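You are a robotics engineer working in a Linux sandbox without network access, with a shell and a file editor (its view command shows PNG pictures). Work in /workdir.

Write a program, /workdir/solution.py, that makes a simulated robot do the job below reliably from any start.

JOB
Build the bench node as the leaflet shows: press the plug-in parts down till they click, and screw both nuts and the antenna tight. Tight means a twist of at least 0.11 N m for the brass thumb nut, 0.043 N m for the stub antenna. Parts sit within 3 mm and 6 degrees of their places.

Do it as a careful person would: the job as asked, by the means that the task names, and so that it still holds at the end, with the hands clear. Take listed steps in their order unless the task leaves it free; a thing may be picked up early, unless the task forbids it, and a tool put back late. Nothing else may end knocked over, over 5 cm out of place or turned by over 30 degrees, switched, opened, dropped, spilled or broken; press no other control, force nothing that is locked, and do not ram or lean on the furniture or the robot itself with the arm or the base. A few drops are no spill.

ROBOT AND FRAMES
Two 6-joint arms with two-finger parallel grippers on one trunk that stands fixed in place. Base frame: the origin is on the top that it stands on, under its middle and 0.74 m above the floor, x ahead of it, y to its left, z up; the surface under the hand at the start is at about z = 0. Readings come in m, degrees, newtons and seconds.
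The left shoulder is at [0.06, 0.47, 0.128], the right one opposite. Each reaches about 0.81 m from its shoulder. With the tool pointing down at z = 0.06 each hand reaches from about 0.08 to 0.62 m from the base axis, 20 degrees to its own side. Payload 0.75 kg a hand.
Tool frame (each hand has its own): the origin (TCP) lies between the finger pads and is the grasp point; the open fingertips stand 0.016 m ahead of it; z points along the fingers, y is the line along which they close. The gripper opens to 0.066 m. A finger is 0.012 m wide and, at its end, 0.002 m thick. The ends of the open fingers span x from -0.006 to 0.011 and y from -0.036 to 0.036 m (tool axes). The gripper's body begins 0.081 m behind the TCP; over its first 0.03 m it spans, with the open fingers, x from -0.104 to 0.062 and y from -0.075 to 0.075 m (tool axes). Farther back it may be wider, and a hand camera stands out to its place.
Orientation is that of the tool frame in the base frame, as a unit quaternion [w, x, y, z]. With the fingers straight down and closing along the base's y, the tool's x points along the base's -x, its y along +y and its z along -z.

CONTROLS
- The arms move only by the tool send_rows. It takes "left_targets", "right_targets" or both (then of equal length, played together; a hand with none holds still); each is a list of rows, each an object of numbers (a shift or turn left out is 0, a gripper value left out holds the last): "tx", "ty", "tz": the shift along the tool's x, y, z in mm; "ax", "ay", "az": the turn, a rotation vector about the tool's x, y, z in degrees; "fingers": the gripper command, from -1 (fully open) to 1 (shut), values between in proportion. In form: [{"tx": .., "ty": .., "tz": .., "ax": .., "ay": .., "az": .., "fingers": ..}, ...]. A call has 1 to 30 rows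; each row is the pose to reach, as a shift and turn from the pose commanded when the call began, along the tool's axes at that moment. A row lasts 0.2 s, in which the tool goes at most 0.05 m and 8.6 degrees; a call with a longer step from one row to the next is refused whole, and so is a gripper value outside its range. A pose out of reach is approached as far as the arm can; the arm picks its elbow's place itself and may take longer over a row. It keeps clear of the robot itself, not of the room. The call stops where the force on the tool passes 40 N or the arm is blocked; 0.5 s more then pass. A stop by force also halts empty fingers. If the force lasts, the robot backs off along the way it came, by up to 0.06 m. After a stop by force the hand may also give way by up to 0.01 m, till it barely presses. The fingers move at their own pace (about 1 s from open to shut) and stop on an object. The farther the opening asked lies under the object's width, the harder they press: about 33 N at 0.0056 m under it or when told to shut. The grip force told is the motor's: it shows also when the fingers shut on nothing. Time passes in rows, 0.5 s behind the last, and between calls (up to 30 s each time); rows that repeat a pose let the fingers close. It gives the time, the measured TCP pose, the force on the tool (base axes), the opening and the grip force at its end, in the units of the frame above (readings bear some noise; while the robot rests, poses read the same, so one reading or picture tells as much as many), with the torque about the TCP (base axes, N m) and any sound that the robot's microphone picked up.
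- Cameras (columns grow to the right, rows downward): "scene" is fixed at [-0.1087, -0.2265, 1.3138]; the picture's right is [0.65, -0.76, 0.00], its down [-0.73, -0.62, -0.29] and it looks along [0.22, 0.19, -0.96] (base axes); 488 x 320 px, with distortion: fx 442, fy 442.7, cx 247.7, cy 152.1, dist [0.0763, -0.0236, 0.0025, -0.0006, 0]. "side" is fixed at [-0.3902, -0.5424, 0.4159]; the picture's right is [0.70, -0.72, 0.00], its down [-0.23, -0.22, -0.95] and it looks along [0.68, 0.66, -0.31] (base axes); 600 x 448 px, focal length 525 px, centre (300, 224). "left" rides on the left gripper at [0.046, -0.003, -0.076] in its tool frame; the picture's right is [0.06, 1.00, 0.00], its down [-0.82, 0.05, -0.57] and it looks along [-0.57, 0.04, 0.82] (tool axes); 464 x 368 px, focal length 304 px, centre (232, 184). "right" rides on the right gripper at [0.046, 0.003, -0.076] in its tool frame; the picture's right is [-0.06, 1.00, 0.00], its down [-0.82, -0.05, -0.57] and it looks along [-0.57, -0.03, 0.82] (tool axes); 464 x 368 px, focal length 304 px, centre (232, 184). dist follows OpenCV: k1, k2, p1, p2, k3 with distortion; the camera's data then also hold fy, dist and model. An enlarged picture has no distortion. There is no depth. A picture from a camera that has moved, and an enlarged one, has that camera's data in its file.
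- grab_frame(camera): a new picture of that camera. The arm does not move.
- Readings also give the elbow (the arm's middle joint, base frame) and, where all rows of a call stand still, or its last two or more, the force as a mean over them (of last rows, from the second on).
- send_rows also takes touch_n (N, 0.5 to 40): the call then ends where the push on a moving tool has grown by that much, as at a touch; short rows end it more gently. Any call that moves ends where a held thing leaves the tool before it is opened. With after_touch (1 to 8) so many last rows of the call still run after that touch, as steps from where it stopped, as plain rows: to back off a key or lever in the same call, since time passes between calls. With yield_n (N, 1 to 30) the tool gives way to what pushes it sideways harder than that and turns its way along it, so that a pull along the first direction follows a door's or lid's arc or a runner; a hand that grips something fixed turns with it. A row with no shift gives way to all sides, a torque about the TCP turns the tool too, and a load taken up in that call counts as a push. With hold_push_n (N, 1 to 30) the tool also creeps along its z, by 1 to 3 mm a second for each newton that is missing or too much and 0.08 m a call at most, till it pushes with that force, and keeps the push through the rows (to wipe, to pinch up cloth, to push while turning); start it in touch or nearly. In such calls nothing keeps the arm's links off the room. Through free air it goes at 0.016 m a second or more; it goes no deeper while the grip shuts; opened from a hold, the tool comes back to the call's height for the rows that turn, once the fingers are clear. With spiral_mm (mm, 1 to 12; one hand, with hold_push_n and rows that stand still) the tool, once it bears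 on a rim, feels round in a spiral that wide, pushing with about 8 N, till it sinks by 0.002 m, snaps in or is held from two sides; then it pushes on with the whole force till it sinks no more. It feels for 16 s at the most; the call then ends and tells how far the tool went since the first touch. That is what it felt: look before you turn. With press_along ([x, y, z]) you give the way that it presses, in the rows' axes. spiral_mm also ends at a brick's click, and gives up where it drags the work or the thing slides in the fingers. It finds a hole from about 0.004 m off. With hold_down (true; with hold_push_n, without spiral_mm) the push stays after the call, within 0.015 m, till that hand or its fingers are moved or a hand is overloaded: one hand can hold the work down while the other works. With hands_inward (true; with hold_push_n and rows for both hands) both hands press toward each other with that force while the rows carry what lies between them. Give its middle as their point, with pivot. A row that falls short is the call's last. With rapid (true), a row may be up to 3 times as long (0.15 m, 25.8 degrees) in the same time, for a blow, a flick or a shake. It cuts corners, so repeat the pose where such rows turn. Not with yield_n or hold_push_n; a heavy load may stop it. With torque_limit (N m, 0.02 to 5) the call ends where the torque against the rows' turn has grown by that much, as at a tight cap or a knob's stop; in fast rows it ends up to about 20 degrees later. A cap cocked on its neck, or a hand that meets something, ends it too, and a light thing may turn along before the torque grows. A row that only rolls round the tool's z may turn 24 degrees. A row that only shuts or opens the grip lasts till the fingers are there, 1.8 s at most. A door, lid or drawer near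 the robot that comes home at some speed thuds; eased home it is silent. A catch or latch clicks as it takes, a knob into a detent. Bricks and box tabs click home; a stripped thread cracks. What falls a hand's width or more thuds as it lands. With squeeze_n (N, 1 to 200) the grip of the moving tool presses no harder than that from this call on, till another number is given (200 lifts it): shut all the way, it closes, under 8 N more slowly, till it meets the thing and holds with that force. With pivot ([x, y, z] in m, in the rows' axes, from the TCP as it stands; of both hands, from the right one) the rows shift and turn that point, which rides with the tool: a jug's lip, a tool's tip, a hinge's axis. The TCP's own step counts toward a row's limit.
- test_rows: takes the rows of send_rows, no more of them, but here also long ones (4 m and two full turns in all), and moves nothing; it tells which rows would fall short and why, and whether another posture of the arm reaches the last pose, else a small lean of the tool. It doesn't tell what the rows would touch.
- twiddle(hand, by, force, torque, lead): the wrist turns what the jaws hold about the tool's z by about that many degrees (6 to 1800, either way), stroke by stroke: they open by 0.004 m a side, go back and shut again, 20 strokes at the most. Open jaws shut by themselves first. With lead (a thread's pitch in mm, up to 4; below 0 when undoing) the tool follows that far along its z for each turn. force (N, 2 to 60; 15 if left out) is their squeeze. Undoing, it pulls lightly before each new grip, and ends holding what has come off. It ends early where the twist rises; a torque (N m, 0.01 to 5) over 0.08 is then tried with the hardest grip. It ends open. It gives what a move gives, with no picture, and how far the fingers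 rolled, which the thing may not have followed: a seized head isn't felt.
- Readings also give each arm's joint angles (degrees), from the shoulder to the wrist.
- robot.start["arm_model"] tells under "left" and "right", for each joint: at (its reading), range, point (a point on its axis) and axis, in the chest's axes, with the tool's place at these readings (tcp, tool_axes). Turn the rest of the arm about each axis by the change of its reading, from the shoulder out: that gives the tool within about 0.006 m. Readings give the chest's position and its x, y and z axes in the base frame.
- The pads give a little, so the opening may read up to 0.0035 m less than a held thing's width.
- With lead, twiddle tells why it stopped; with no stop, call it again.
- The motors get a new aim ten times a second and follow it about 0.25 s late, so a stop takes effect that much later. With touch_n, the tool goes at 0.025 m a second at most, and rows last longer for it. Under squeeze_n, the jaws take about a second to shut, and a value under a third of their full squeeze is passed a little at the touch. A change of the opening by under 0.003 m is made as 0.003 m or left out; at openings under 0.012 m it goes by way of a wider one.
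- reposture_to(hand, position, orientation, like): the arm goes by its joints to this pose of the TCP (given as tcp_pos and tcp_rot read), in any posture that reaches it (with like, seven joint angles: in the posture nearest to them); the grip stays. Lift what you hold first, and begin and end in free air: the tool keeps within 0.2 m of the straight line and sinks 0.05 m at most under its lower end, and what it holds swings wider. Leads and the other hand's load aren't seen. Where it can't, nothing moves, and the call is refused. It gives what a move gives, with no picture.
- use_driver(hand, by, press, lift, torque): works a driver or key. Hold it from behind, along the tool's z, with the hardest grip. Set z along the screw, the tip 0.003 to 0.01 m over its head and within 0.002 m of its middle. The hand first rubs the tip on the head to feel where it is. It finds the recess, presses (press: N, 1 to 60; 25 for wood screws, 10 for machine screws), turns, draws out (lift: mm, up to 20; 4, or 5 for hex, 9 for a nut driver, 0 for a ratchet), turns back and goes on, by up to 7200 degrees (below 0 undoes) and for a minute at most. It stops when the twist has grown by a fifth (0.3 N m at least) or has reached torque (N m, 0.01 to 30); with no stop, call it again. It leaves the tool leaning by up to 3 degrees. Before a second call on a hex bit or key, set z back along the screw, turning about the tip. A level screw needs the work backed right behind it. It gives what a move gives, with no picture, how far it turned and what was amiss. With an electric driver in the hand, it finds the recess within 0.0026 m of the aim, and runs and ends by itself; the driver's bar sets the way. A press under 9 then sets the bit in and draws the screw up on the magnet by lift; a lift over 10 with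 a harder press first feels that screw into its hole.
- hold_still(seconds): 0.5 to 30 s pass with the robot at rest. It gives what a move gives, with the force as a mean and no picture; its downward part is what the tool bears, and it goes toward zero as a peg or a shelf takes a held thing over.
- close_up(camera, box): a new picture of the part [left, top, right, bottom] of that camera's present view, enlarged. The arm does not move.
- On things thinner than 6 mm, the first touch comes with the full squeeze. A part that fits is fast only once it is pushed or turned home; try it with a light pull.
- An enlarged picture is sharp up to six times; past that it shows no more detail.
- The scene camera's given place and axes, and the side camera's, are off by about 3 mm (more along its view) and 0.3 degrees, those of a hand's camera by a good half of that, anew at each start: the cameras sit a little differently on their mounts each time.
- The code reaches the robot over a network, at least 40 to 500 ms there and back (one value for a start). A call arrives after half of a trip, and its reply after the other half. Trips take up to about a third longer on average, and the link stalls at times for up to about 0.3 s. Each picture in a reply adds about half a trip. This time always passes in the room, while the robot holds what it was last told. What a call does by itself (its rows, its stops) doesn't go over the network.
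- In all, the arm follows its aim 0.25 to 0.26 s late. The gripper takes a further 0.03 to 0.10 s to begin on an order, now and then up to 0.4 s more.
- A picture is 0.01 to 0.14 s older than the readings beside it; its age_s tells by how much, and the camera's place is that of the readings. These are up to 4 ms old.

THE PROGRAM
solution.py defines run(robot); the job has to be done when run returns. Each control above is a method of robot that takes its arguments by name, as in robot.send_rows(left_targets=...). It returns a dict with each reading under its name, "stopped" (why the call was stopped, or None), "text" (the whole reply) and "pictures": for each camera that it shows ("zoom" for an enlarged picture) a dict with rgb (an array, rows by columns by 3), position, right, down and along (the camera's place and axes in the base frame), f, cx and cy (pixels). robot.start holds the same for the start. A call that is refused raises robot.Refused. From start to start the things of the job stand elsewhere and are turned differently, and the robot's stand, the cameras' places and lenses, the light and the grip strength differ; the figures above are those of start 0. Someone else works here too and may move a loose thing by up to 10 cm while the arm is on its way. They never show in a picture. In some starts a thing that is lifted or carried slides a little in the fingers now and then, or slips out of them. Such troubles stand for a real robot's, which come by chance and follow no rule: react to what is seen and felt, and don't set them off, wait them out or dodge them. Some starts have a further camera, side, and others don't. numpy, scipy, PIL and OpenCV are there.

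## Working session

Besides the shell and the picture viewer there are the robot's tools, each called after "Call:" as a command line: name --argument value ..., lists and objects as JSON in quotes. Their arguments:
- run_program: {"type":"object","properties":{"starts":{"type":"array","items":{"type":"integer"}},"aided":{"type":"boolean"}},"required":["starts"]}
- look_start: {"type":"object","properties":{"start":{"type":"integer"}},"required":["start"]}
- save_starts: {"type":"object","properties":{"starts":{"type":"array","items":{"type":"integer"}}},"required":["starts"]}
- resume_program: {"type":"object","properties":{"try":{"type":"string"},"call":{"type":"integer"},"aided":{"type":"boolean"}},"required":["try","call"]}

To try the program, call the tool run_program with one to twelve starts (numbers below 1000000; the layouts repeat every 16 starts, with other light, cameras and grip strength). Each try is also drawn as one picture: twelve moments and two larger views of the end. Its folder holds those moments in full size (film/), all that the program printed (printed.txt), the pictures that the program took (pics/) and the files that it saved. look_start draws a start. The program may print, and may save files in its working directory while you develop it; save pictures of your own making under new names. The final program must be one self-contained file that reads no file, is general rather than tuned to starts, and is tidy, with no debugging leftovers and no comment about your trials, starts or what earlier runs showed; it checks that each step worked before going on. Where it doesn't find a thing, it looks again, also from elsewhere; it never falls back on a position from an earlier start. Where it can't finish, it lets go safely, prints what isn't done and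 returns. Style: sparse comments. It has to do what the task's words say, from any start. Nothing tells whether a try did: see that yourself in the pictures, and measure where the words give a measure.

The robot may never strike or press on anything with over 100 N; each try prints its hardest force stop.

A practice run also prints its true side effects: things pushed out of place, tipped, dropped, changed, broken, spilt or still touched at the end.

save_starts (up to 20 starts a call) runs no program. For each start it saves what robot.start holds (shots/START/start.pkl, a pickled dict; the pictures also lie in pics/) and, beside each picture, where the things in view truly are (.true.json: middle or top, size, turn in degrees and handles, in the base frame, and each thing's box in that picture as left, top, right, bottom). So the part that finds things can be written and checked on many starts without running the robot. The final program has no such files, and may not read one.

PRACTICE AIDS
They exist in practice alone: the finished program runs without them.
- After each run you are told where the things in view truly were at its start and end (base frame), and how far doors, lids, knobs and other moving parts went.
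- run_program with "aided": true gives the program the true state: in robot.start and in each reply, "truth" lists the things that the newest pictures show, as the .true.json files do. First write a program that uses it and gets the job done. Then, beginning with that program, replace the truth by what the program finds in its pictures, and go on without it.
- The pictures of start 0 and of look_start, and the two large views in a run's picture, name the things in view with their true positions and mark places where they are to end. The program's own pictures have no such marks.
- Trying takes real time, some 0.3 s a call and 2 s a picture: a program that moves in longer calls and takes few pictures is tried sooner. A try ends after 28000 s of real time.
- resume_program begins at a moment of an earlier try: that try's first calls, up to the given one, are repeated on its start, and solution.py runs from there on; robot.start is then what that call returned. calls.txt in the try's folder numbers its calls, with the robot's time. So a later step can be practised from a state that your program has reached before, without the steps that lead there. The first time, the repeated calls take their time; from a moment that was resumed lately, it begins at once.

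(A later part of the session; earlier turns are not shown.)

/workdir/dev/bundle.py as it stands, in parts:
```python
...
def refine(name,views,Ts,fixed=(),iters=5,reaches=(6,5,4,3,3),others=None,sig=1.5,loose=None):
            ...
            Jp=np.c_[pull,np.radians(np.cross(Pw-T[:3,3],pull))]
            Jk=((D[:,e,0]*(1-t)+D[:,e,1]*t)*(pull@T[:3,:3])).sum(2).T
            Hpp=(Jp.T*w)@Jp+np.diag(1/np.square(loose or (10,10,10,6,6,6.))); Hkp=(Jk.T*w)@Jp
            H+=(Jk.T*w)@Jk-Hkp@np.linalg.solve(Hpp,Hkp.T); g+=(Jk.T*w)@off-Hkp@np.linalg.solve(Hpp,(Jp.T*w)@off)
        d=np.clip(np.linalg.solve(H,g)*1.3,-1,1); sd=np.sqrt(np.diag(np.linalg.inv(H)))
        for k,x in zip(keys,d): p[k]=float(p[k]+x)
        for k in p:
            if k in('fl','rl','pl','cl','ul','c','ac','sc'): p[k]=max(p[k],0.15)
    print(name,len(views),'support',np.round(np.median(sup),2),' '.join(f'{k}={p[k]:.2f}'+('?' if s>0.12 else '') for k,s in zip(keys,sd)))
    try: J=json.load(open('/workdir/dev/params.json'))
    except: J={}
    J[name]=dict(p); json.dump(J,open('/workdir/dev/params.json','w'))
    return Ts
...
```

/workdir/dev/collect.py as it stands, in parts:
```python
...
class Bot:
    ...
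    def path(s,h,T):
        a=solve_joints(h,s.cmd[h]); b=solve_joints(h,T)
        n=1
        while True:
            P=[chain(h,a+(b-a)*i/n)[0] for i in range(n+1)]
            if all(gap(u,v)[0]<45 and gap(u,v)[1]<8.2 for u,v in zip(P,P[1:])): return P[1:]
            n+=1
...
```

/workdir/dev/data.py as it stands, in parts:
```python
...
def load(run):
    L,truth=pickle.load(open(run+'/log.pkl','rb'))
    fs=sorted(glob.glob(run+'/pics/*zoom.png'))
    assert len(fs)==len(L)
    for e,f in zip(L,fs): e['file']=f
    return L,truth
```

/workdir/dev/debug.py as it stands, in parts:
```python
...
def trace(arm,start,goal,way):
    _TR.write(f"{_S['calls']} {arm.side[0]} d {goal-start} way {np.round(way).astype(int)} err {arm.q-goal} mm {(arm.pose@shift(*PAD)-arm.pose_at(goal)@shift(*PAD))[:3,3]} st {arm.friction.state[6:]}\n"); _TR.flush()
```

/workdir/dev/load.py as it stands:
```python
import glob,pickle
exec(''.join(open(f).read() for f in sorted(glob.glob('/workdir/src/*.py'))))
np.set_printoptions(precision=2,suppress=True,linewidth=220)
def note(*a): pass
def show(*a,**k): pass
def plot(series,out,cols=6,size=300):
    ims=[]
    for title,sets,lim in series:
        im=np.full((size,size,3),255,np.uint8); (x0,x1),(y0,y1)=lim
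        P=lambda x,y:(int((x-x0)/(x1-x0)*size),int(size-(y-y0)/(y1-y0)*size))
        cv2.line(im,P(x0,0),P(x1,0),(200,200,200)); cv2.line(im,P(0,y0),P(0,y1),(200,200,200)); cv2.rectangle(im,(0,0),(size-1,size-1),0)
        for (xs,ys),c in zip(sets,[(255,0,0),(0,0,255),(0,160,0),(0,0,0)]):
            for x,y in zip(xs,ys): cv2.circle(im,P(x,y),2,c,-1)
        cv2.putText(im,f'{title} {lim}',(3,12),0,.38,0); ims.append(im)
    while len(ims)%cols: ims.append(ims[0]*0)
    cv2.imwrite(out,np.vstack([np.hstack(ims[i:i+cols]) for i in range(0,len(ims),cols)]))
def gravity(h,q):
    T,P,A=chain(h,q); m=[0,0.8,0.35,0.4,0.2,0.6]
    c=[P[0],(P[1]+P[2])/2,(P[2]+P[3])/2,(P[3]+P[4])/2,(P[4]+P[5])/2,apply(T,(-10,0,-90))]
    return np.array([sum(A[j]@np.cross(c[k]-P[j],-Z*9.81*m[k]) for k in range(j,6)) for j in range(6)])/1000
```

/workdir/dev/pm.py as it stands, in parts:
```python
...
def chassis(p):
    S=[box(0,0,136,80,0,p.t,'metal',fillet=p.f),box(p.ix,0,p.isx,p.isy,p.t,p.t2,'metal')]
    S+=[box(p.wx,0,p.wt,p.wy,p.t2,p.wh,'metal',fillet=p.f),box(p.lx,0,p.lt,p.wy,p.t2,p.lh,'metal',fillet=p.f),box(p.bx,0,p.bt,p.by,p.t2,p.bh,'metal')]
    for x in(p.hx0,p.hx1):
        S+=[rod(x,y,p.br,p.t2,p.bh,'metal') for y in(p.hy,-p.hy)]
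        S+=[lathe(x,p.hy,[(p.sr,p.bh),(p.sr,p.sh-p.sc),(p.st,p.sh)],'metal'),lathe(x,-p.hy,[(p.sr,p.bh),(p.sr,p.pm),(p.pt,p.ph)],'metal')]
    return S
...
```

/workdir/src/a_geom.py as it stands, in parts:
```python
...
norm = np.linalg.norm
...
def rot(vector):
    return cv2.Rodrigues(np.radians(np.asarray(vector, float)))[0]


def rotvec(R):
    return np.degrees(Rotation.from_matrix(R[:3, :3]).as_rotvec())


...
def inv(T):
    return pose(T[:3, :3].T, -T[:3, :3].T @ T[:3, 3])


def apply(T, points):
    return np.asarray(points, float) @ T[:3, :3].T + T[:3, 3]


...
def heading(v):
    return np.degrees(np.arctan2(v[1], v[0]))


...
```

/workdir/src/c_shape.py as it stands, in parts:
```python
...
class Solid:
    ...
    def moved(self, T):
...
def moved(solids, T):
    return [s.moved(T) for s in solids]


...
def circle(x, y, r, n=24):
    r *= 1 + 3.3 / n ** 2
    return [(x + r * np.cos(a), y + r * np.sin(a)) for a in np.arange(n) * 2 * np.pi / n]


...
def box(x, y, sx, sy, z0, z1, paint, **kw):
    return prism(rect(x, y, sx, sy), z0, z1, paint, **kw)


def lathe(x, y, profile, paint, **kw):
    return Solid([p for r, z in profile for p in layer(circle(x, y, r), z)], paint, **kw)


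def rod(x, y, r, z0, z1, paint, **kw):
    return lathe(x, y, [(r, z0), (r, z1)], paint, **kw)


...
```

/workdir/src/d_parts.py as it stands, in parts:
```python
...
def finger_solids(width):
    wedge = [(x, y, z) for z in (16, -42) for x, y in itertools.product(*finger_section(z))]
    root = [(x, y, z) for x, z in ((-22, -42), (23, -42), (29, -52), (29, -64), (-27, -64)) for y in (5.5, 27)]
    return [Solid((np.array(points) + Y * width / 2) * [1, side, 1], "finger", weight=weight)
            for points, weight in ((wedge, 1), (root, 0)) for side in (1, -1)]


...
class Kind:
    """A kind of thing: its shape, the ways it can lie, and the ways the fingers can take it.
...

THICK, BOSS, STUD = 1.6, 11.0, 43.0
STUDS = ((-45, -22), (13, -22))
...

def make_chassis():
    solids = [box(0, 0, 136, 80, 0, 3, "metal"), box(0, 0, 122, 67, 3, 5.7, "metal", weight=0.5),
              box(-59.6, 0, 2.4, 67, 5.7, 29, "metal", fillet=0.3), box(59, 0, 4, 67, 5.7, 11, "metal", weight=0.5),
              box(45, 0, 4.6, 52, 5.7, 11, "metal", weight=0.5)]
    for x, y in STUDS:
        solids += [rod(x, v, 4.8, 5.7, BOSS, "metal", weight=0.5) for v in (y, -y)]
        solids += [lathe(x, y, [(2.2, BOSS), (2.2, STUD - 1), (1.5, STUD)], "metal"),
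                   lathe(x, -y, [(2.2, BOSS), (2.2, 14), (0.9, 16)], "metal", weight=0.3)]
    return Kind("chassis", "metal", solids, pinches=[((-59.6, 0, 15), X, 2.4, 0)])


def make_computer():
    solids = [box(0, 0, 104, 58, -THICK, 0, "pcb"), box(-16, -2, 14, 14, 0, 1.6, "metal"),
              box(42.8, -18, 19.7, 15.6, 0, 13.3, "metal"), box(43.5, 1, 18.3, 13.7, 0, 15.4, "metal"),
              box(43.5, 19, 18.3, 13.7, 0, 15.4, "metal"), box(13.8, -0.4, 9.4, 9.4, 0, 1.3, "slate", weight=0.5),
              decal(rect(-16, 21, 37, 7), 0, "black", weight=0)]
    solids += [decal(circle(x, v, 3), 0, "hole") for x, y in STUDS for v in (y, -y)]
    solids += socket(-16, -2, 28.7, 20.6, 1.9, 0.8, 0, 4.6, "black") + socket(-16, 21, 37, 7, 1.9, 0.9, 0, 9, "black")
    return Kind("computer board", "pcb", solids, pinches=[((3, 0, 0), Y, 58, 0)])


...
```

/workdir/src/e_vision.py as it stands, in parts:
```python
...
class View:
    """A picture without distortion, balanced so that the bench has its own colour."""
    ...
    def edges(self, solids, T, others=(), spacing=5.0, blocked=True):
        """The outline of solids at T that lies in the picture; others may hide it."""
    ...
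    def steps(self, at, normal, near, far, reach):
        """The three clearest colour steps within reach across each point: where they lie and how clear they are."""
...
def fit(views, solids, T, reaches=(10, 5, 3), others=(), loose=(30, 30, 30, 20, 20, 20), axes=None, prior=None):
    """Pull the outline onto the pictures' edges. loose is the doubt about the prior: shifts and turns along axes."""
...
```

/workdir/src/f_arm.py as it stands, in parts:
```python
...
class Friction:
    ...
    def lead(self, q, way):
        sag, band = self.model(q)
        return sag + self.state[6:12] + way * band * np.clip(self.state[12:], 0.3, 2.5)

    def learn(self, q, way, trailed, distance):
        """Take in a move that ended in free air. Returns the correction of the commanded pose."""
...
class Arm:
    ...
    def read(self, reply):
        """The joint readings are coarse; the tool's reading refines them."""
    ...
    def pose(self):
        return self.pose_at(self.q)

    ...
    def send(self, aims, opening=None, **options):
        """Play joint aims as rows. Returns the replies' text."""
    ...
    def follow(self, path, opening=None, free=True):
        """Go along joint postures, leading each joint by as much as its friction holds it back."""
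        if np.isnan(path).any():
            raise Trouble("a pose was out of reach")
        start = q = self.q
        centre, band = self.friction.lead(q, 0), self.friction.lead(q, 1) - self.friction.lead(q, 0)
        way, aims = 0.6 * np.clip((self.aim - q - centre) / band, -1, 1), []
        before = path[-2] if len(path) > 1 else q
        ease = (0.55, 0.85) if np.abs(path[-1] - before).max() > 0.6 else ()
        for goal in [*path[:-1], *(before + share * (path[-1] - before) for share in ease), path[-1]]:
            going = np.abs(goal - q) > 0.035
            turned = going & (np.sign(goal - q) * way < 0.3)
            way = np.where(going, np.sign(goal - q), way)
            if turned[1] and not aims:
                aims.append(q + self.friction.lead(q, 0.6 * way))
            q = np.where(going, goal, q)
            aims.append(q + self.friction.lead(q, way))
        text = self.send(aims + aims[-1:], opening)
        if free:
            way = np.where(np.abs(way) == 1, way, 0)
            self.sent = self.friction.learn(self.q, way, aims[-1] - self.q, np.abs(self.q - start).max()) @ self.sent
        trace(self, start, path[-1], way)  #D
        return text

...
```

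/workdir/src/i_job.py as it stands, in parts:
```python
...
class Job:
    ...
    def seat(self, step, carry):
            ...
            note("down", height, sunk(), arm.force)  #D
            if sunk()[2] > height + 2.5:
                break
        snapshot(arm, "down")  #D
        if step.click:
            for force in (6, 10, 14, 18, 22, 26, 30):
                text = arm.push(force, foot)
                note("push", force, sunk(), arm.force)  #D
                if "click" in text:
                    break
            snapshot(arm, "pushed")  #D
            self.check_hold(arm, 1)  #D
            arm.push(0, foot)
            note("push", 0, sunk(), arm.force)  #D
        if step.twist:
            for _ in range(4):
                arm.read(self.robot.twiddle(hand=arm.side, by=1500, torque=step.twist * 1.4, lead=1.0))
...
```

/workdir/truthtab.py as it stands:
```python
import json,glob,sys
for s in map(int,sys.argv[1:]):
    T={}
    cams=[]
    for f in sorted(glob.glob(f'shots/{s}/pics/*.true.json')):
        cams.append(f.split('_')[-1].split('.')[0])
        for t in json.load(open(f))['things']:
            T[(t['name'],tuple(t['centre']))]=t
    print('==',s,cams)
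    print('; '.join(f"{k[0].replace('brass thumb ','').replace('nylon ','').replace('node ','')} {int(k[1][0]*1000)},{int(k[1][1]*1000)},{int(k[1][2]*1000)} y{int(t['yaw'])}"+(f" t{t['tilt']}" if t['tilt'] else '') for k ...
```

View /tmp/a.jpg

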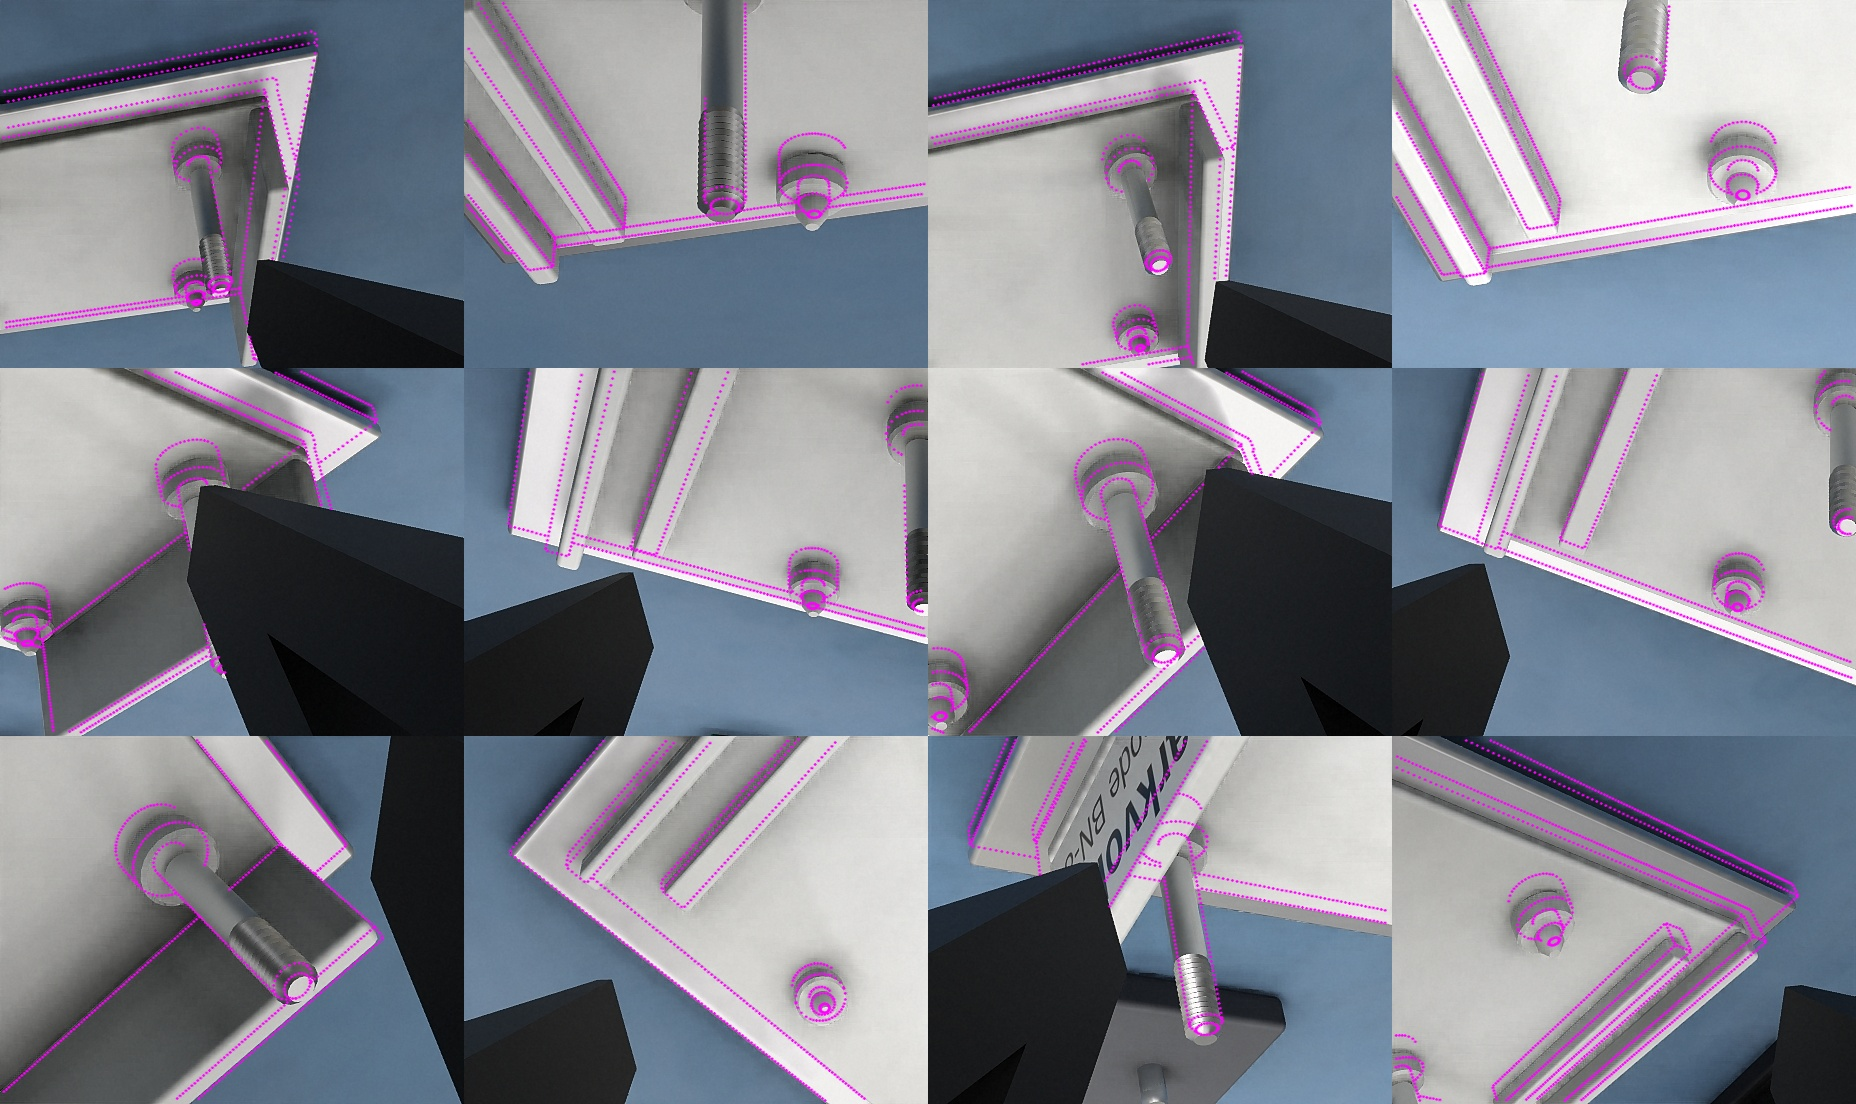

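```bash
cd /workdir && python3 truthtab.py 1; cat > dev/dims.py <<'E'
"""dimension refinement with calibrated views: shared pose + small per-view slack"""
exec(open('/workdir/dev/load.py').read())
class P(dict):
    __getattr__=dict.__getitem__
def edge_table(S):
    return np.concatenate([s.edges for s in S]),np.concatenate([[i]*len(s.edges) for i,s in enumerate(S)])
def dims(fn,p,views,T,fixed=(),reaches=(8,6,5,4,3,3),sig=1.5,slack=(.3,.3,.25,.15,.15,.15),others=(),level=True):
    keys=[k for k in p if k not in fixed]; p0=dict(p); n=len(keys)
    Ts=[T.copy() for _ in views]
    for reach in reaches:
        S=fn(p); E,sid=edge_table(S); D=[]
        for k in keys:
            q=P(p); q[k]+=0.004; E2,s2=edge_table(fn(q)); d=np.zeros((len(E),2,3))
            for i in np.unique(sid):
                a=np.flatnonzero(sid==i); b=E2[s2==i]
                if len(b)==len(a) and np.allclose(b[:,:6],E[a,:6]): continue
                b=np.r_[b[:,:6],b[:,[3,4,5,0,1,2]]]
                m=np.abs(E[a,None,:6]-b[None]).sum(2); j=m.argmin(1)
                d[a]=np.where((m.min(1)<0.1)[:,None],(b[j]-E[a,:6])/0.004,0).reshape(-1,2,3)
            D.append(d)
        D=np.array(D)
        H=np.diag(np.r_[np.ones(n)/sig**2,1e-2,1e-2,1e6 if level else 1e-2,1e6,1e6,1e-2]); g=np.r_[np.array([p0[k]-p[k] for k in keys])/sig**2,np.zeros(6)]; sup=[]
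        for vi,v in enumerate(views):
            Tv=fit([v],S,T,(reach,),others,loose=slack); sup.append(Tv.support); Tv=Ts[vi]=Tv.T
            pts,at,nr,w,a,b=v.edges(S,Tv,others,4)
            if len(pts)<10: continue
            off,cl=v.steps(at,nr,a,b,reach); wd=reach*0.45
            merit=cl/(1+(off/wd)**2)**2; j=merit.argmax(1); r=np.arange(len(j)); off=off[r,j]
            A=E[:,:3];B=E[:,3:6]-A
            t=np.clip(((pts[:,None]-A)*B).sum(2)/(B*B).sum(1),0,1)
            e=norm(pts[:,None]-A-t[...,None]*B,axis=2).argmin(1); t=t[r,e][:,None]
            Pw=apply(Tv,pts); dep=apply(inv(v.T),Pw)[:,2:]
            w=w*merit[r,j]/(1.5+(0.15*v.f/dep[:,0])**2)/2
            pull=np.c_[nr*v.f,-(nr*(at-v.centre)).sum(1)]/dep@v.T[:3,:3].T
            Jp=np.c_[pull,np.radians(np.cross(Pw-T[:3,3],pull))]
            off=off+Jp@np.r_[Tv[:3,3]-T[:3,3],rotvec(Tv@inv(T))]
            Jk=np.c_[((D[:,e,0]*(1-t)+D[:,e,1]*t)*(pull@Tv[:3,:3])).sum(2).T,Jp]
            Hpp=(Jp.T*w)@Jp+np.diag(1/np.square(slack)); Hkp=(Jk.T*w)@Jp
            H+=(Jk.T*w)@Jk-Hkp@np.linalg.solve(Hpp,Hkp.T); g+=(Jk.T*w)@off-Hkp@np.linalg.solve(Hpp,(Jp.T*w)@off)
        d=np.clip(np.linalg.solve(H,g),-1,1); sd=np.sqrt(np.diag(np.linalg.inv(H)))
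        for k,x in zip(keys,d): p[k]=float(p[k]+x*1.2)
        T=pose(rot(d[n+3:])@T[:3,:3],T[:3,3]+d[n:n+3])
        print('support',np.round(np.median(sup),2),' '.join(f'{k}={p[k]:.2f}'+('?' if s>0.12 else '') for k,s in zip(keys,sd)),T[:3,3],flush=True)
    return T,Ts
def draw(v,S,T,k=1,others=()):
    im=cv2.resize(np.ascontiguousarray(v.rgb[...,::-1]).astype(np.uint8),None,fx=k,fy=k,interpolation=cv2.INTER_CUBIC)
    pts,at,*_=v.edges(S,T,others,5)
    for u in (at+.5)*k-.5: cv2.circle(im,(int(round(u[0]*16)),int(round(u[1]*16))),10,(255,0,255),-1,cv2.LINE_AA,4)
    return im
def sheet(ims,out,cols=4):
    while len(ims)%cols: ims.append(ims[0]*0)
    cv2.imwrite(out,np.vstack([np.hstack(ims[i:i+cols]) for i in range(0,len(ims),cols)]))
E
cat > /tmp/ch.py <<'E'
exec(open('/workdir/dev/dims.py').read())
V,T=pickle.load(open('runs/015_start1/views.pkl','rb'))
def mk(v):
    rgb,Tc,f,c,b,tool,tag=v
    w=View(dict(rgb=rgb,f=f,cx=c[0]+.5,cy=c[1]+.5),Tc,b,moved(finger_solids(66),tool)); w.tag=tag; return w
views=[mk(v) for v in V]
print(T, rotvec(T))
T=pose(rot(Z*heading(T[:3,0])),(T[0,3],T[1,3],0))
def fn(p):
    S=[box(0,0,p.mx,p.my,0,p.m,'black',weight=.3),box(0,0,p.sx,p.sy,p.m,p.t,'metal',fillet=.3),box(p.ix,0,p.isx,p.isy,p.t,p.t2,'metal',fillet=.3)]
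    S+=[box(p.wx,0,p.wt,p.wy,p.t2,p.wh,'metal',fillet=.3),box(p.lx,0,p.lt,p.ly,p.t2,p.lh,'metal',fillet=.3),box(p.bx,0,p.bt,p.by,p.t2,p.bh2,'metal',fillet=.3)]
    for x in(p.hx0,p.hx1):
        S+=[rod(x,y,p.br,p.t2,p.bh,'metal') for y in(p.hy,-p.hy)]
        S+=[rod(x,p.hy,p.sr,p.bh,p.s1,'metal'),lathe(x,p.hy,[(p.tr,p.s1),(p.tr,p.sh-p.sc),(p.st,p.sh)],'metal'),lathe(x,-p.hy,[(p.pr,p.bh),(p.pr,p.pm),(p.pt,p.ph)],'metal')]
    return S
p=P(mx=135,my=79,m=2,sx=136,sy=80,t=5,ix=0,isx=120,isy=66,t2=9,wx=-59,wt=3,wy=66,wh=31,lx=59,lt=3,ly=66,lh=14,bx=45,bt=4.6,by=52,bh2=13,hx0=-45,hx1=13,hy=-22,br=4.5,bh=13,sr=2.2,s1=33,tr=2.5,sh=45,sc=1,st=1.5,pr=2.2,pm=16,pt=.9,ph=18.5)
T,Ts=dims(fn,p,views,T,reaches=(10,8,7,6,5,4,4,3))
pickle.dump((dict(p),T),open('/tmp/chp.pkl','wb'))
parts=[i for i,v in enumerate(views) if v.tag=='part']
sheet([draw(views[i],fn(p),Ts[i]) for i in parts[::3]],'/tmp/a.jpg')
E
time python3 /tmp/ch.py
```

```text
== 1 ['left', 'right', 'scene', 'side']
board rest 235,67,11 y-70; board rest 335,80,11 y-90; nut 174,-201,8 y111; nut 265,-236,8 y30; chip cooler 121,-50,8 y50; clip-in fan 414,38,10 y-1; computer board 237,62,31 y-70; controller board 110,99,8 y-74 t21; four-pole plug 129,-120,6 y-163 t90; chassis 254,-97,21 y99; spacer 131,-164,10 y33; spacer 332,217,10 y-58; peg block 351,-182,8 y-84; radio module 169,-404,10 y99; stub antenna 359,-260,33 y96; three-pole plug 465,-243,6 y24 t90
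[[ -0.15  -0.99  -0.   255.21]
 [  0.99  -0.15  -0.   -96.07]
 [  0.    -0.     1.    -0.63]
 [  0.     0.     0.     1.  ]] [ 0.08 -0.16 98.39]
support 0.55 mx=134.57? my=79.37 m=2.08 sx=135.07 sy=79.28 t=4.83 ix=0.57 isx=118.80? isy=65.66 t2=8.18 wx=-58.28 wt=2.25 wy=66.01 wh=30.60 lx=58.64 lt=2.44 ly=65.94? lh=13.39 bx=44.55 bt=4.77 by=51.71? bh2=13.17 hx0=-44.73 hx1=13.01 hy=-21.92 br=4.65 bh=12.66 sr=2.20 s1=31.97? tr=2.35 sh=44.35 sc=0.79 st=1.36 pr=2.04 pm=16.15? pt=0.69 ph=17.77 [255.69 -96.13  -0.  ]
support 0.67 mx=134.37? my=79.01 m=2.35 sx=134.89 sy=79.07 t=5.20 ix=0.84 isx=118.38 isy=65.62 t2=8.14 wx=-58.02 wt=1.64 wy=66.19 wh=30.48 lx=58.66 lt=2.06 ly=66.01? lh=13.57 bx=44.57 bt=4.79 by=51.66 bh2=13.30 hx0=-44.68 hx1=13.15 hy=-21.96 br=4.76 bh=12.86 sr=2.24 s1=31.51? tr=2.32 sh=44.08 sc=0.46 st=1.37 pr=2.09 pm=16.04 pt=0.84 ph=17.73 [255.77 -96.14  -0.  ]
support 0.68 mx=134.45? my=79.10 m=2.40 sx=134.90 sy=78.94 t=5.17 ix=0.73 isx=118.08 isy=65.64 t2=8.00 wx=-58.07 wt=1.36 wy=66.14 wh=30.12 lx=58.80 lt=1.24 ly=66.02? lh=13.74 bx=44.61 bt=4.79 by=51.72 bh2=13.17 hx0=-44.78 hx1=13.20 hy=-21.98 br=4.83 bh=12.80 sr=2.26 s1=31.15? tr=2.34 sh=43.74? sc=0.40? st=0.50? pr=2.13 pm=15.74 pt=0.88 ph=17.62 [255.8  -96.12  -0.  ]
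support 0.72 mx=134.50 my=78.84 m=2.38 sx=134.85 sy=78.87 t=5.29 ix=0.62 isx=117.83 isy=65.63 t2=8.10 wx=-58.13 wt=1.20 wy=66.06 wh=30.13 lx=58.92 lt=0.56 ly=65.93? lh=13.99 bx=44.61 bt=4.81 by=51.74 bh2=13.24 hx0=-44.82 hx1=13.21 hy=-21.98 br=4.88 bh=12.91 sr=2.27 s1=31.23? tr=2.37 sh=44.79? sc=1.58? st=1.70? pr=2.16 pm=15.69 pt=0.89 ph=17.70 [255.84 -96.12  -0.  ]
support 0.73 mx=134.56 my=78.80 m=2.31 sx=134.86 sy=78.82 t=5.25 ix=0.55 isx=117.74 isy=65.62 t2=8.09 wx=-58.23 wt=1.04 wy=66.04 wh=30.08 lx=58.93 lt=0.23 ly=65.83? lh=14.01 bx=44.59 bt=4.84 by=51.73? bh2=13.16 hx0=-44.86 hx1=13.19 hy=-21.99 br=4.90 bh=12.87 sr=2.26 s1=31.29? tr=2.43 sh=44.59 sc=2.33? st=1.64 pr=2.17 pm=15.55? pt=0.89 ph=17.64 [255.84 -96.12  -0.  ]
support 0.74 mx=134.59 my=78.81 m=2.28 sx=134.86 sy=78.81 t=5.24 ix=0.51 isx=117.72 isy=65.60 t2=8.10 wx=-58.33 wt=0.88 wy=65.97 wh=30.05 lx=58.89 lt=0.16 ly=65.76? lh=13.99 bx=44.58 bt=4.84 by=51.73? bh2=13.14 hx0=-44.89 hx1=13.18 hy=-21.99 br=4.92 bh=12.87 sr=2.27 s1=31.37? tr=2.47 sh=44.42 sc=2.35? st=1.59 pr=2.18 pm=15.50? pt=0.90 ph=17.63 [255.84 -96.11  -0.  ]
support 0.74 mx=134.56 my=78.72 m=2.22 sx=134.82 sy=78.82 t=5.28 ix=0.48 isx=117.73 isy=65.57 t2=8.15 wx=-58.48 wt=0.58 wy=65.89 wh=30.07 lx=58.87 lt=0.13 ly=65.69? lh=14.04 bx=44.56 bt=4.85 by=51.73? bh2=13.17 hx0=-44.89 hx1=13.17 hy=-22.00 br=4.92 bh=12.90 sr=2.27 s1=31.45? tr=2.48 sh=44.28 sc=2.25? st=1.57 pr=2.18 pm=15.49? pt=0.91 ph=17.66 [255.85 -96.1   -0.  ]
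support 0.75 mx=134.59 my=78.79 m=2.21 sx=134.83 sy=78.80 t=5.24 ix=0.45 isx=117.80 isy=65.54 t2=8.13 wx=-58.63 wt=0.31 wy=65.83 wh=30.01 lx=58.87 lt=0.08 ly=65.66? lh=14.02 bx=44.57 bt=4.86 by=51.70? bh2=13.14 hx0=-44.91 hx1=13.16 hy=-21.99 br=4.93 bh=12.88 sr=2.27 s1=31.47? tr=2.49 sh=44.11 sc=2.09? st=1.55 pr=2.19 pm=15.46? pt=0.90 ph=17.64 [255.83 -96.1   -0.  ]
real	0m36.875s
user	1m6.943s
sys	0m1.773s
```

View /tmp/a.jpg

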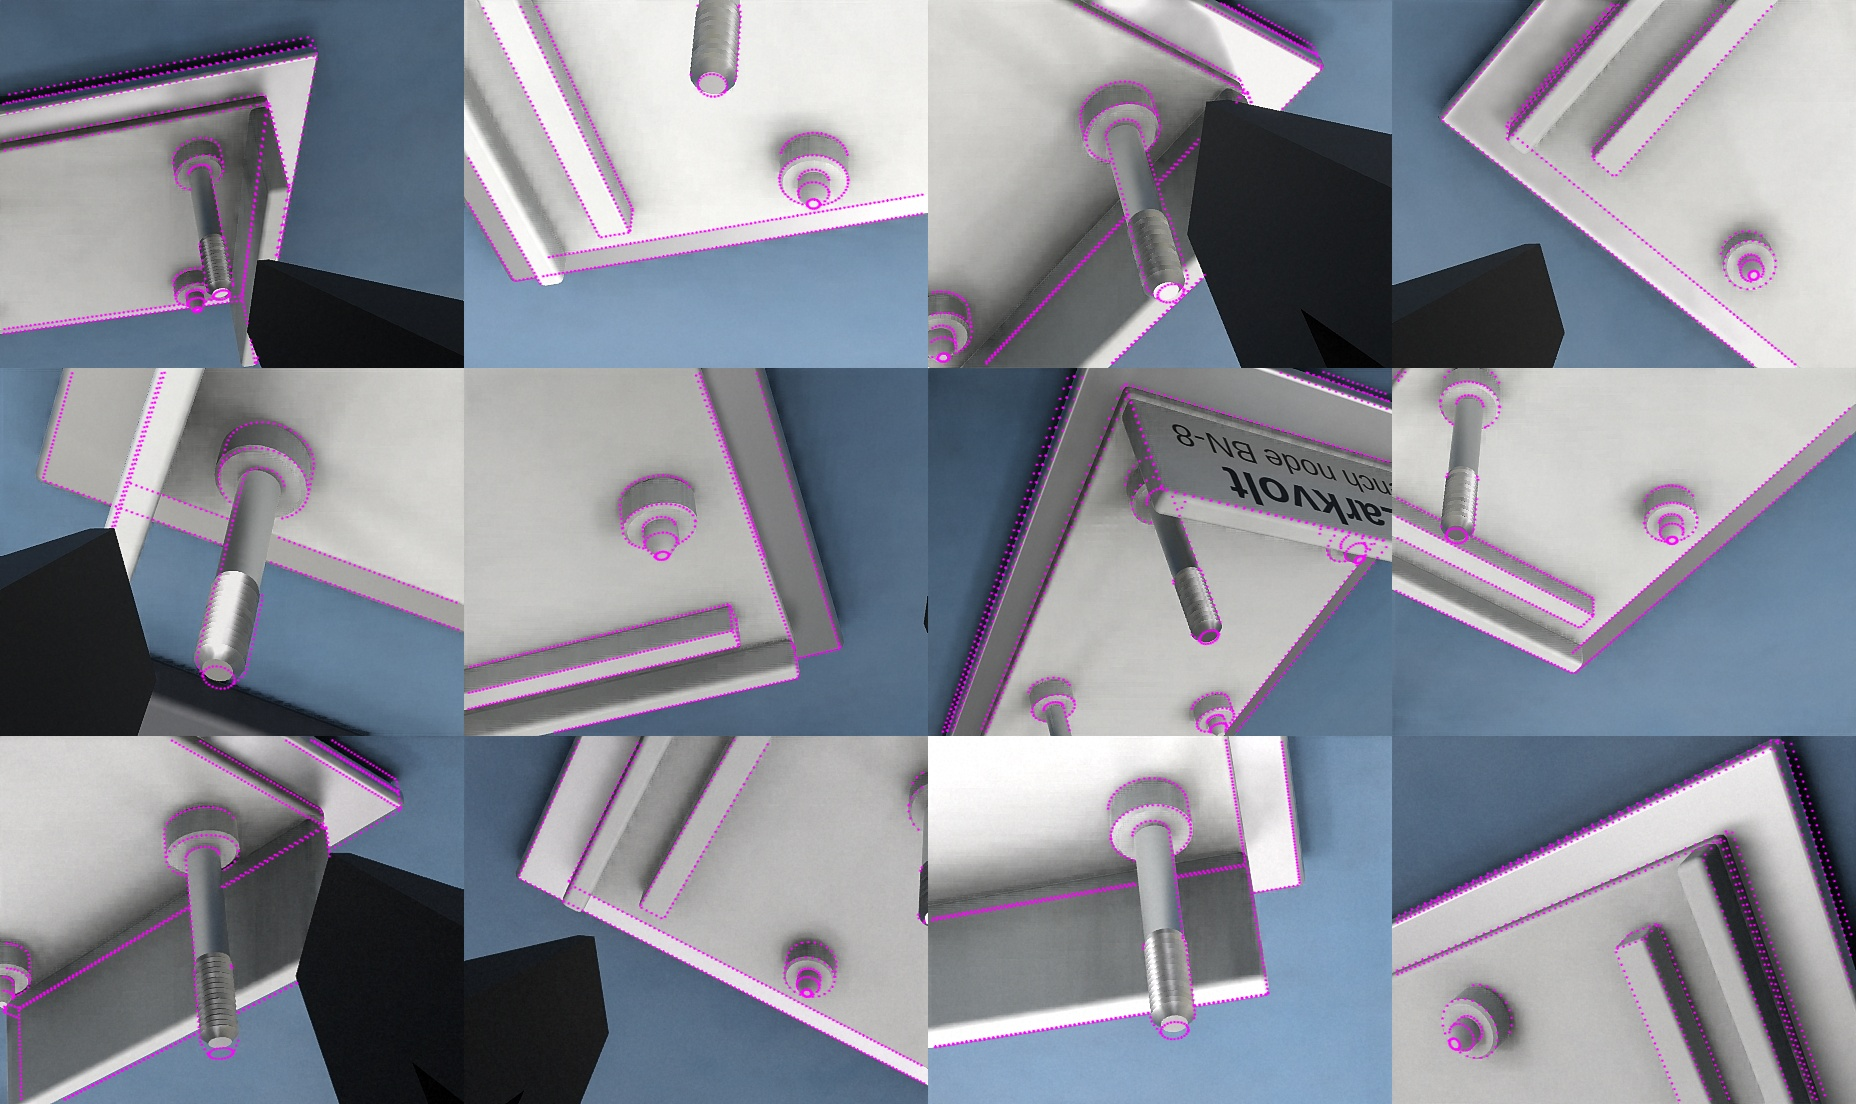

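```bash
cd /workdir && python3 - <<'E'
import re
s=open('/tmp/ch.py').read()
s=s.replace("fillet=.3","fillet=p.f")
s=re.sub(r"p=P\(.*\)\n","p=P(f=.9,mx=135,my=79,m=2,sx=136,sy=80,t=5,ix=0,isx=120,isy=66,t2=8,wx=-58.5,wt=3,wy=66,wh=30,lx=58.5,lt=3,ly=66,lh=14,bx=44.6,bt=5,by=52,bh2=13,hx0=-45,hx1=13,hy=-22,br=5,bh=13,sr=2.3,s1=31.5,tr=2.5,sh=43,sc=1.8,st=1.4,pr=2.2,pm=15.5,pt=.9,ph=17.6)\n",s)
s=s.replace("reaches=(10,8,7,6,5,4,4,3)","fixed=('f','wt','lt','sx','sy','sc'),reaches=(5,4,4,3,3)").replace("p.bh2,'metal',fillet=p.f","p.bh2,'metal',fillet=.2").replace("parts[::3]","parts[1::3]")
open('/tmp/ch.py','w').write(s)
E
time python3 /tmp/ch.py
```

```text
[[ -0.15  -0.99  -0.   255.21]
 [  0.99  -0.15  -0.   -96.07]
 [  0.    -0.     1.    -0.63]
 [  0.     0.     0.     1.  ]] [ 0.08 -0.16 98.39]
support 0.67 mx=135.51? my=79.84 m=1.79 t=4.56 ix=0.22 isx=119.52? isy=66.15 t2=7.63 wx=-58.15 wy=66.22 wh=29.46 lx=58.22 ly=66.24? lh=13.46 bx=44.70 bt=4.85 by=51.96? bh2=12.69 hx0=-44.99 hx1=13.14 hy=-22.05 br=4.97 bh=12.50 sr=2.27 s1=31.14? tr=2.51 sh=42.83 st=1.45 pr=2.20 pm=15.06? pt=0.89 ph=17.14 [255.46 -96.17  -0.  ]
support 0.71 mx=135.55 my=79.88 m=2.00 t=4.68 ix=0.39 isx=119.07? isy=66.23 t2=7.72 wx=-57.94 wy=66.26 wh=29.57 lx=58.12 ly=66.37? lh=13.59 bx=44.73 bt=4.81 by=51.88? bh2=12.75 hx0=-44.97 hx1=13.22 hy=-22.07 br=4.96 bh=12.51 sr=2.28 s1=31.20? tr=2.52 sh=42.90 st=1.47 pr=2.20 pm=15.07? pt=0.90 ph=17.20 [255.58 -96.18  -0.  ]
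support 0.73 mx=135.62 my=79.87 m=2.02 t=4.73 ix=0.47 isx=118.76 isy=66.30 t2=7.75 wx=-57.79 wy=66.24 wh=29.72 lx=58.03 ly=66.39? lh=13.69 bx=44.74 bt=4.80 by=51.88? bh2=12.77 hx0=-44.98 hx1=13.24 hy=-22.08 br=4.96 bh=12.52 sr=2.29 s1=31.25? tr=2.53 sh=42.96 st=1.48 pr=2.21 pm=15.07? pt=0.90 ph=17.24 [255.64 -96.18  -0.  ]
support 0.72 mx=135.60 my=79.84 m=2.04 t=4.73 ix=0.46 isx=118.71 isy=66.28 t2=7.78 wx=-57.70 wy=66.19 wh=29.79 lx=57.96 ly=66.36? lh=13.75 bx=44.73 bt=4.81 by=51.88? bh2=12.78 hx0=-44.98 hx1=13.24 hy=-22.07 br=4.95 bh=12.52 sr=2.29 s1=31.26? tr=2.53 sh=42.97 st=1.49 pr=2.21 pm=15.08? pt=0.91 ph=17.25 [255.65 -96.16  -0.  ]
support 0.72 mx=135.61 my=79.86 m=2.06 t=4.73 ix=0.46 isx=118.69 isy=66.27 t2=7.78 wx=-57.67 wy=66.17 wh=29.81 lx=57.89 ly=66.33? lh=13.78 bx=44.71 bt=4.81 by=51.89? bh2=12.78 hx0=-44.99 hx1=13.23 hy=-22.07 br=4.95 bh=12.51 sr=2.29 s1=31.26? tr=2.53 sh=42.98 st=1.49 pr=2.21 pm=15.07? pt=0.90 ph=17.25 [255.66 -96.15  -0.  ]
real	0m23.485s
user	0m39.281s
sys	0m1.189s
```

View /tmp/a.jpg

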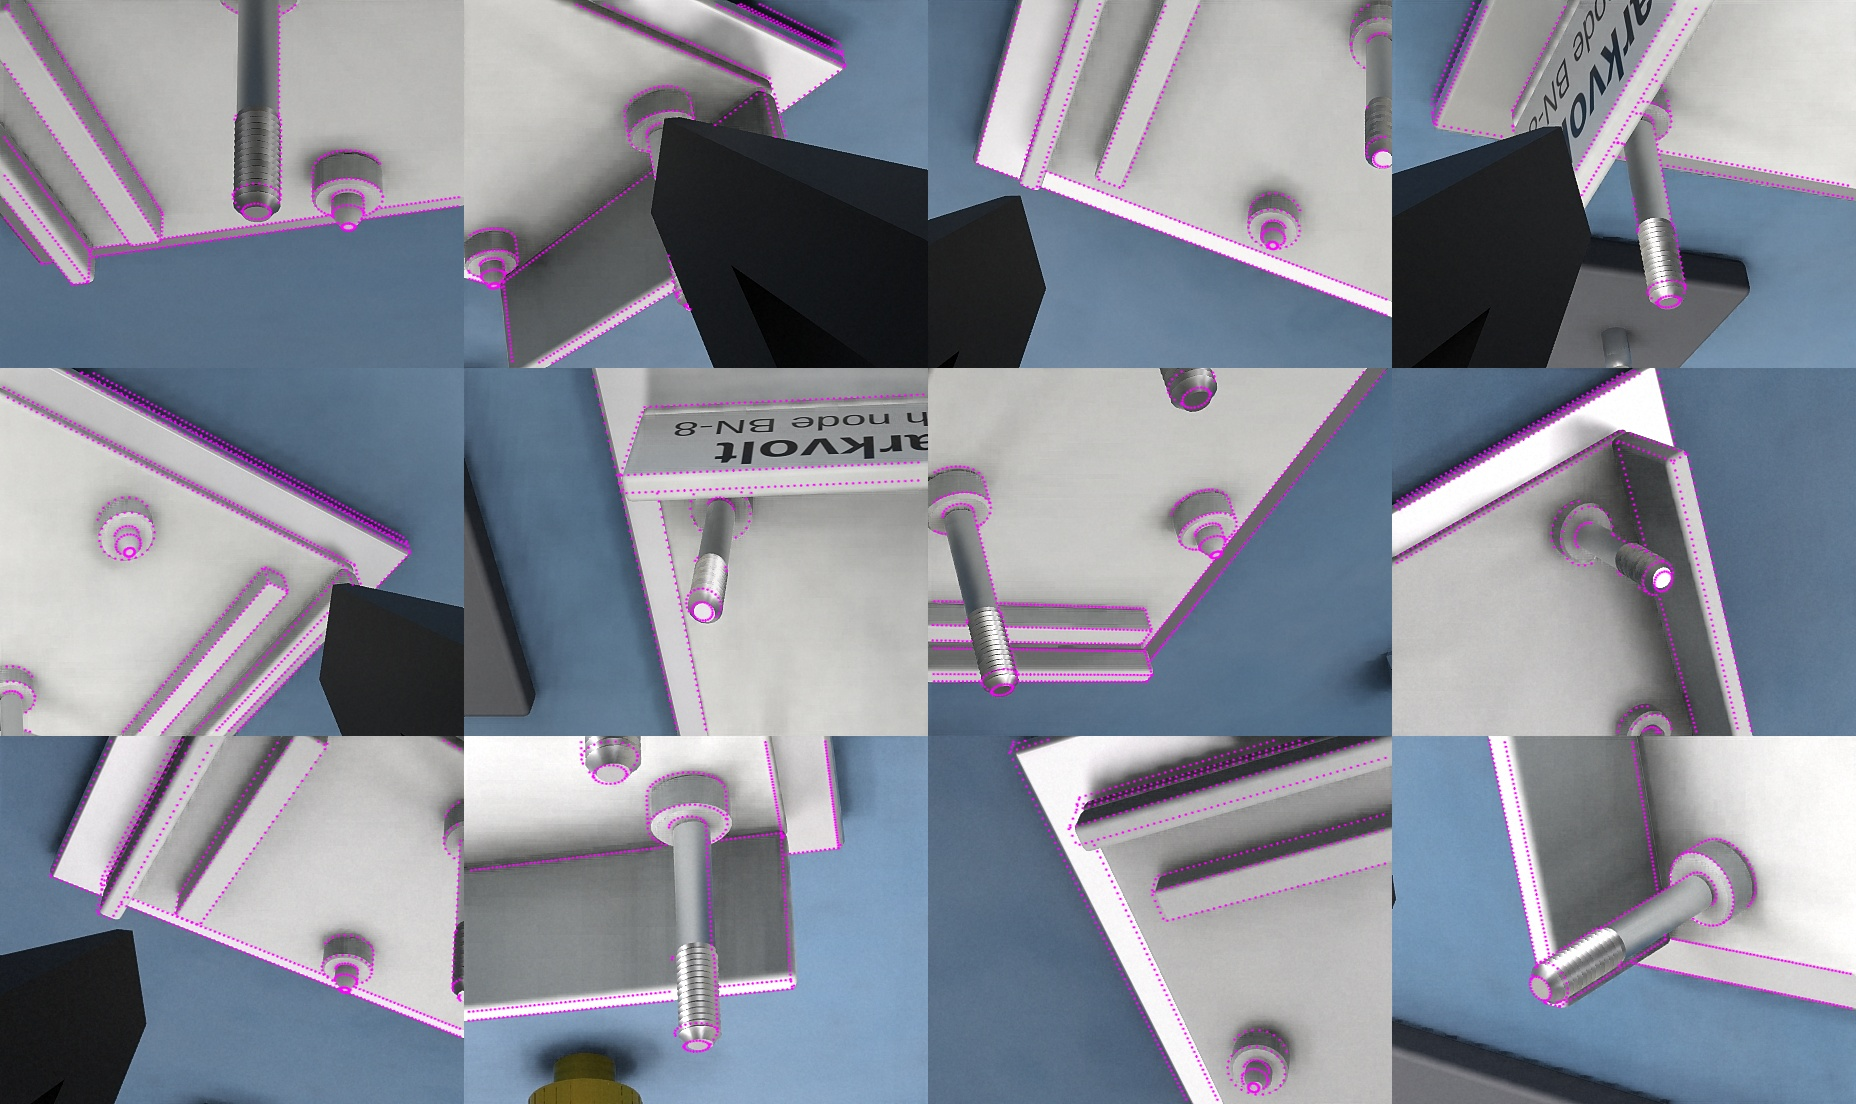

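```bash
cd /workdir && python3 - <<'E'
s=open('src/d_parts.py').read()
a=s.index('def make_chassis'); b=s.index('def make_computer')
s=s[:a]+'''def make_chassis():
    solids = [box(0, 0, 135.6, 79.8, 0, 2.2, "black", weight=0.3), box(0, 0, 136, 80, 2.2, 5, "metal", fillet=0.9),
              box(0, 0, 119.2, 66.2, 5, 8, "metal", fillet=0.9, weight=0.6),
              box(-58.2, 0, 3, 66.2, 8, 30, "metal", fillet=0.9, weight=0.6),
              box(58.1, 0, 3, 66.2, 8, 14, "metal", fillet=0.9, weight=0.4), box(44.6, 0, 4.8, 52, 8, 13, "metal")]
    for x, y in STUDS:
        solids += [rod(x, v, 5, 8, BOSS, "metal") for v in (y, -y)]
        solids += [rod(x, y, 2.3, BOSS, 31.5, "metal"), lathe(x, y, [(2.5, 31.5), (2.5, STUD - 1.8), (1.5, STUD)], "metal"),
                   lathe(x, -y, [(2.2, BOSS), (2.2, 15.3), (0.9, 17.5)], "metal", weight=0.5)]
    return Kind("chassis", "metal", solids, pinches=[((-58.2, 0, 20), X, 3, 0)])


'''+s[b:]
s=s.replace("THICK, BOSS, STUD = 1.6, 11.0, 43.0","THICK, BOSS, STUD = 1.6, 12.8, 43.2")
open('src/d_parts.py','w').write(s)
s=open('src/f_arm.py').read()
a=s.index('        start = q = self.q\n'); b=s.index('        trace(self')
s=s[:a]+'''        start = q = self.q
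        aim, way, aims = self.aim, np.zeros(6), []
        before = path[-2] if len(path) > 1 else q
        ease = (0.55, 0.85) if np.abs(path[-1] - before).max() > 0.6 else ()
        for goal in [*path[:-1], *(before + share * (path[-1] - before) for share in ease), path[-1]]:
            going = np.abs(goal - q) > 0.035
            way = np.where(going, np.sign(goal - q), way)
            slack = q + self.friction.lead(q, 0.6 * way)
            if not aims and (slack[1] - aim[1]) * way[1] > 0.3:
                aims.append(np.where((slack - aim) * way > 0, slack, aim))
            q = np.where(going, goal, q)
            aim = np.where(way != 0, q + self.friction.lead(q, way), aim)
            aims.append(aim)
        text = self.send(aims + aims[-1:], opening)
        if free and way.any():
            self.sent = self.friction.learn(self.q, way, aim - self.q, np.abs(self.q - start).max()) @ self.sent
'''+s[b:]
open('src/f_arm.py','w').write(s)
s=open('src/i_job.py').read()
s=s.replace('"click" in text','"snap" in text or "click" in text')
open('src/i_job.py','w').write(s)
E
grep -n -A40 "===== controller" runs/014_start1/log.txt | grep -v poise | cut -c1-170 | head -30; ls runs/014_start1/dbg | tail -5; ls runs/014_start1/film
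```

```text
234:[305 496s c9] ===== controller board
235-[305 496s c9] plan controller board left final False cost 0.98 3.89 lean 24.55 24.00 w 31
236-[308 504s c9] #94 check controller board sup 0.78 len 1129 d [-0.29  0.07  0.29] [-0.13 -0.21  0.03]
237-[310 506s c9] #95 check controller board sup 0.80 len 980 d [ 0.24 -0.16  0.09] [-0.06  0.03 -0.09]
243-[318 517s c9] pick miss [ 0.19  3.09 -3.29] force [0.8 1.1 9.7]
244-[319 519s c9] gripped controller board 41.80 31 29.70 force [0.68 0.93 7.29] moved [ 0.13  2.14 -0.95]
245-[319 519s c9] Traceback (most recent call last):
246-  File "solution.py", line 1527, in run
247-    checkpoint(job,n); note('=====',step.kind.name); job.do(step)
248-                                                     ~~~~~~^^^^^^
249-  File "solution.py", line 1431, in do
250-    self.pick(thing, carry)
251-    ~~~~~~~~~^^^^^^^^^^^^^^
252-  File "solution.py", line 1304, in pick
253-    raise Trouble("the fingers missed the " + thing.kind.name)
254-<run_path>.Trouble: the fingers missed the controller board
255-
091_down.jpg
092_check.jpg
093_after.jpg
094_check.jpg
095_check.jpg
00_0s.png
01_20s.png
02_50s.png
03_85s.png
04_115s.png
05_150s.png
06_179s.png
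07_222s.png
08_277s.png
09_345s.png
10_425s.png
11_519s.png
```

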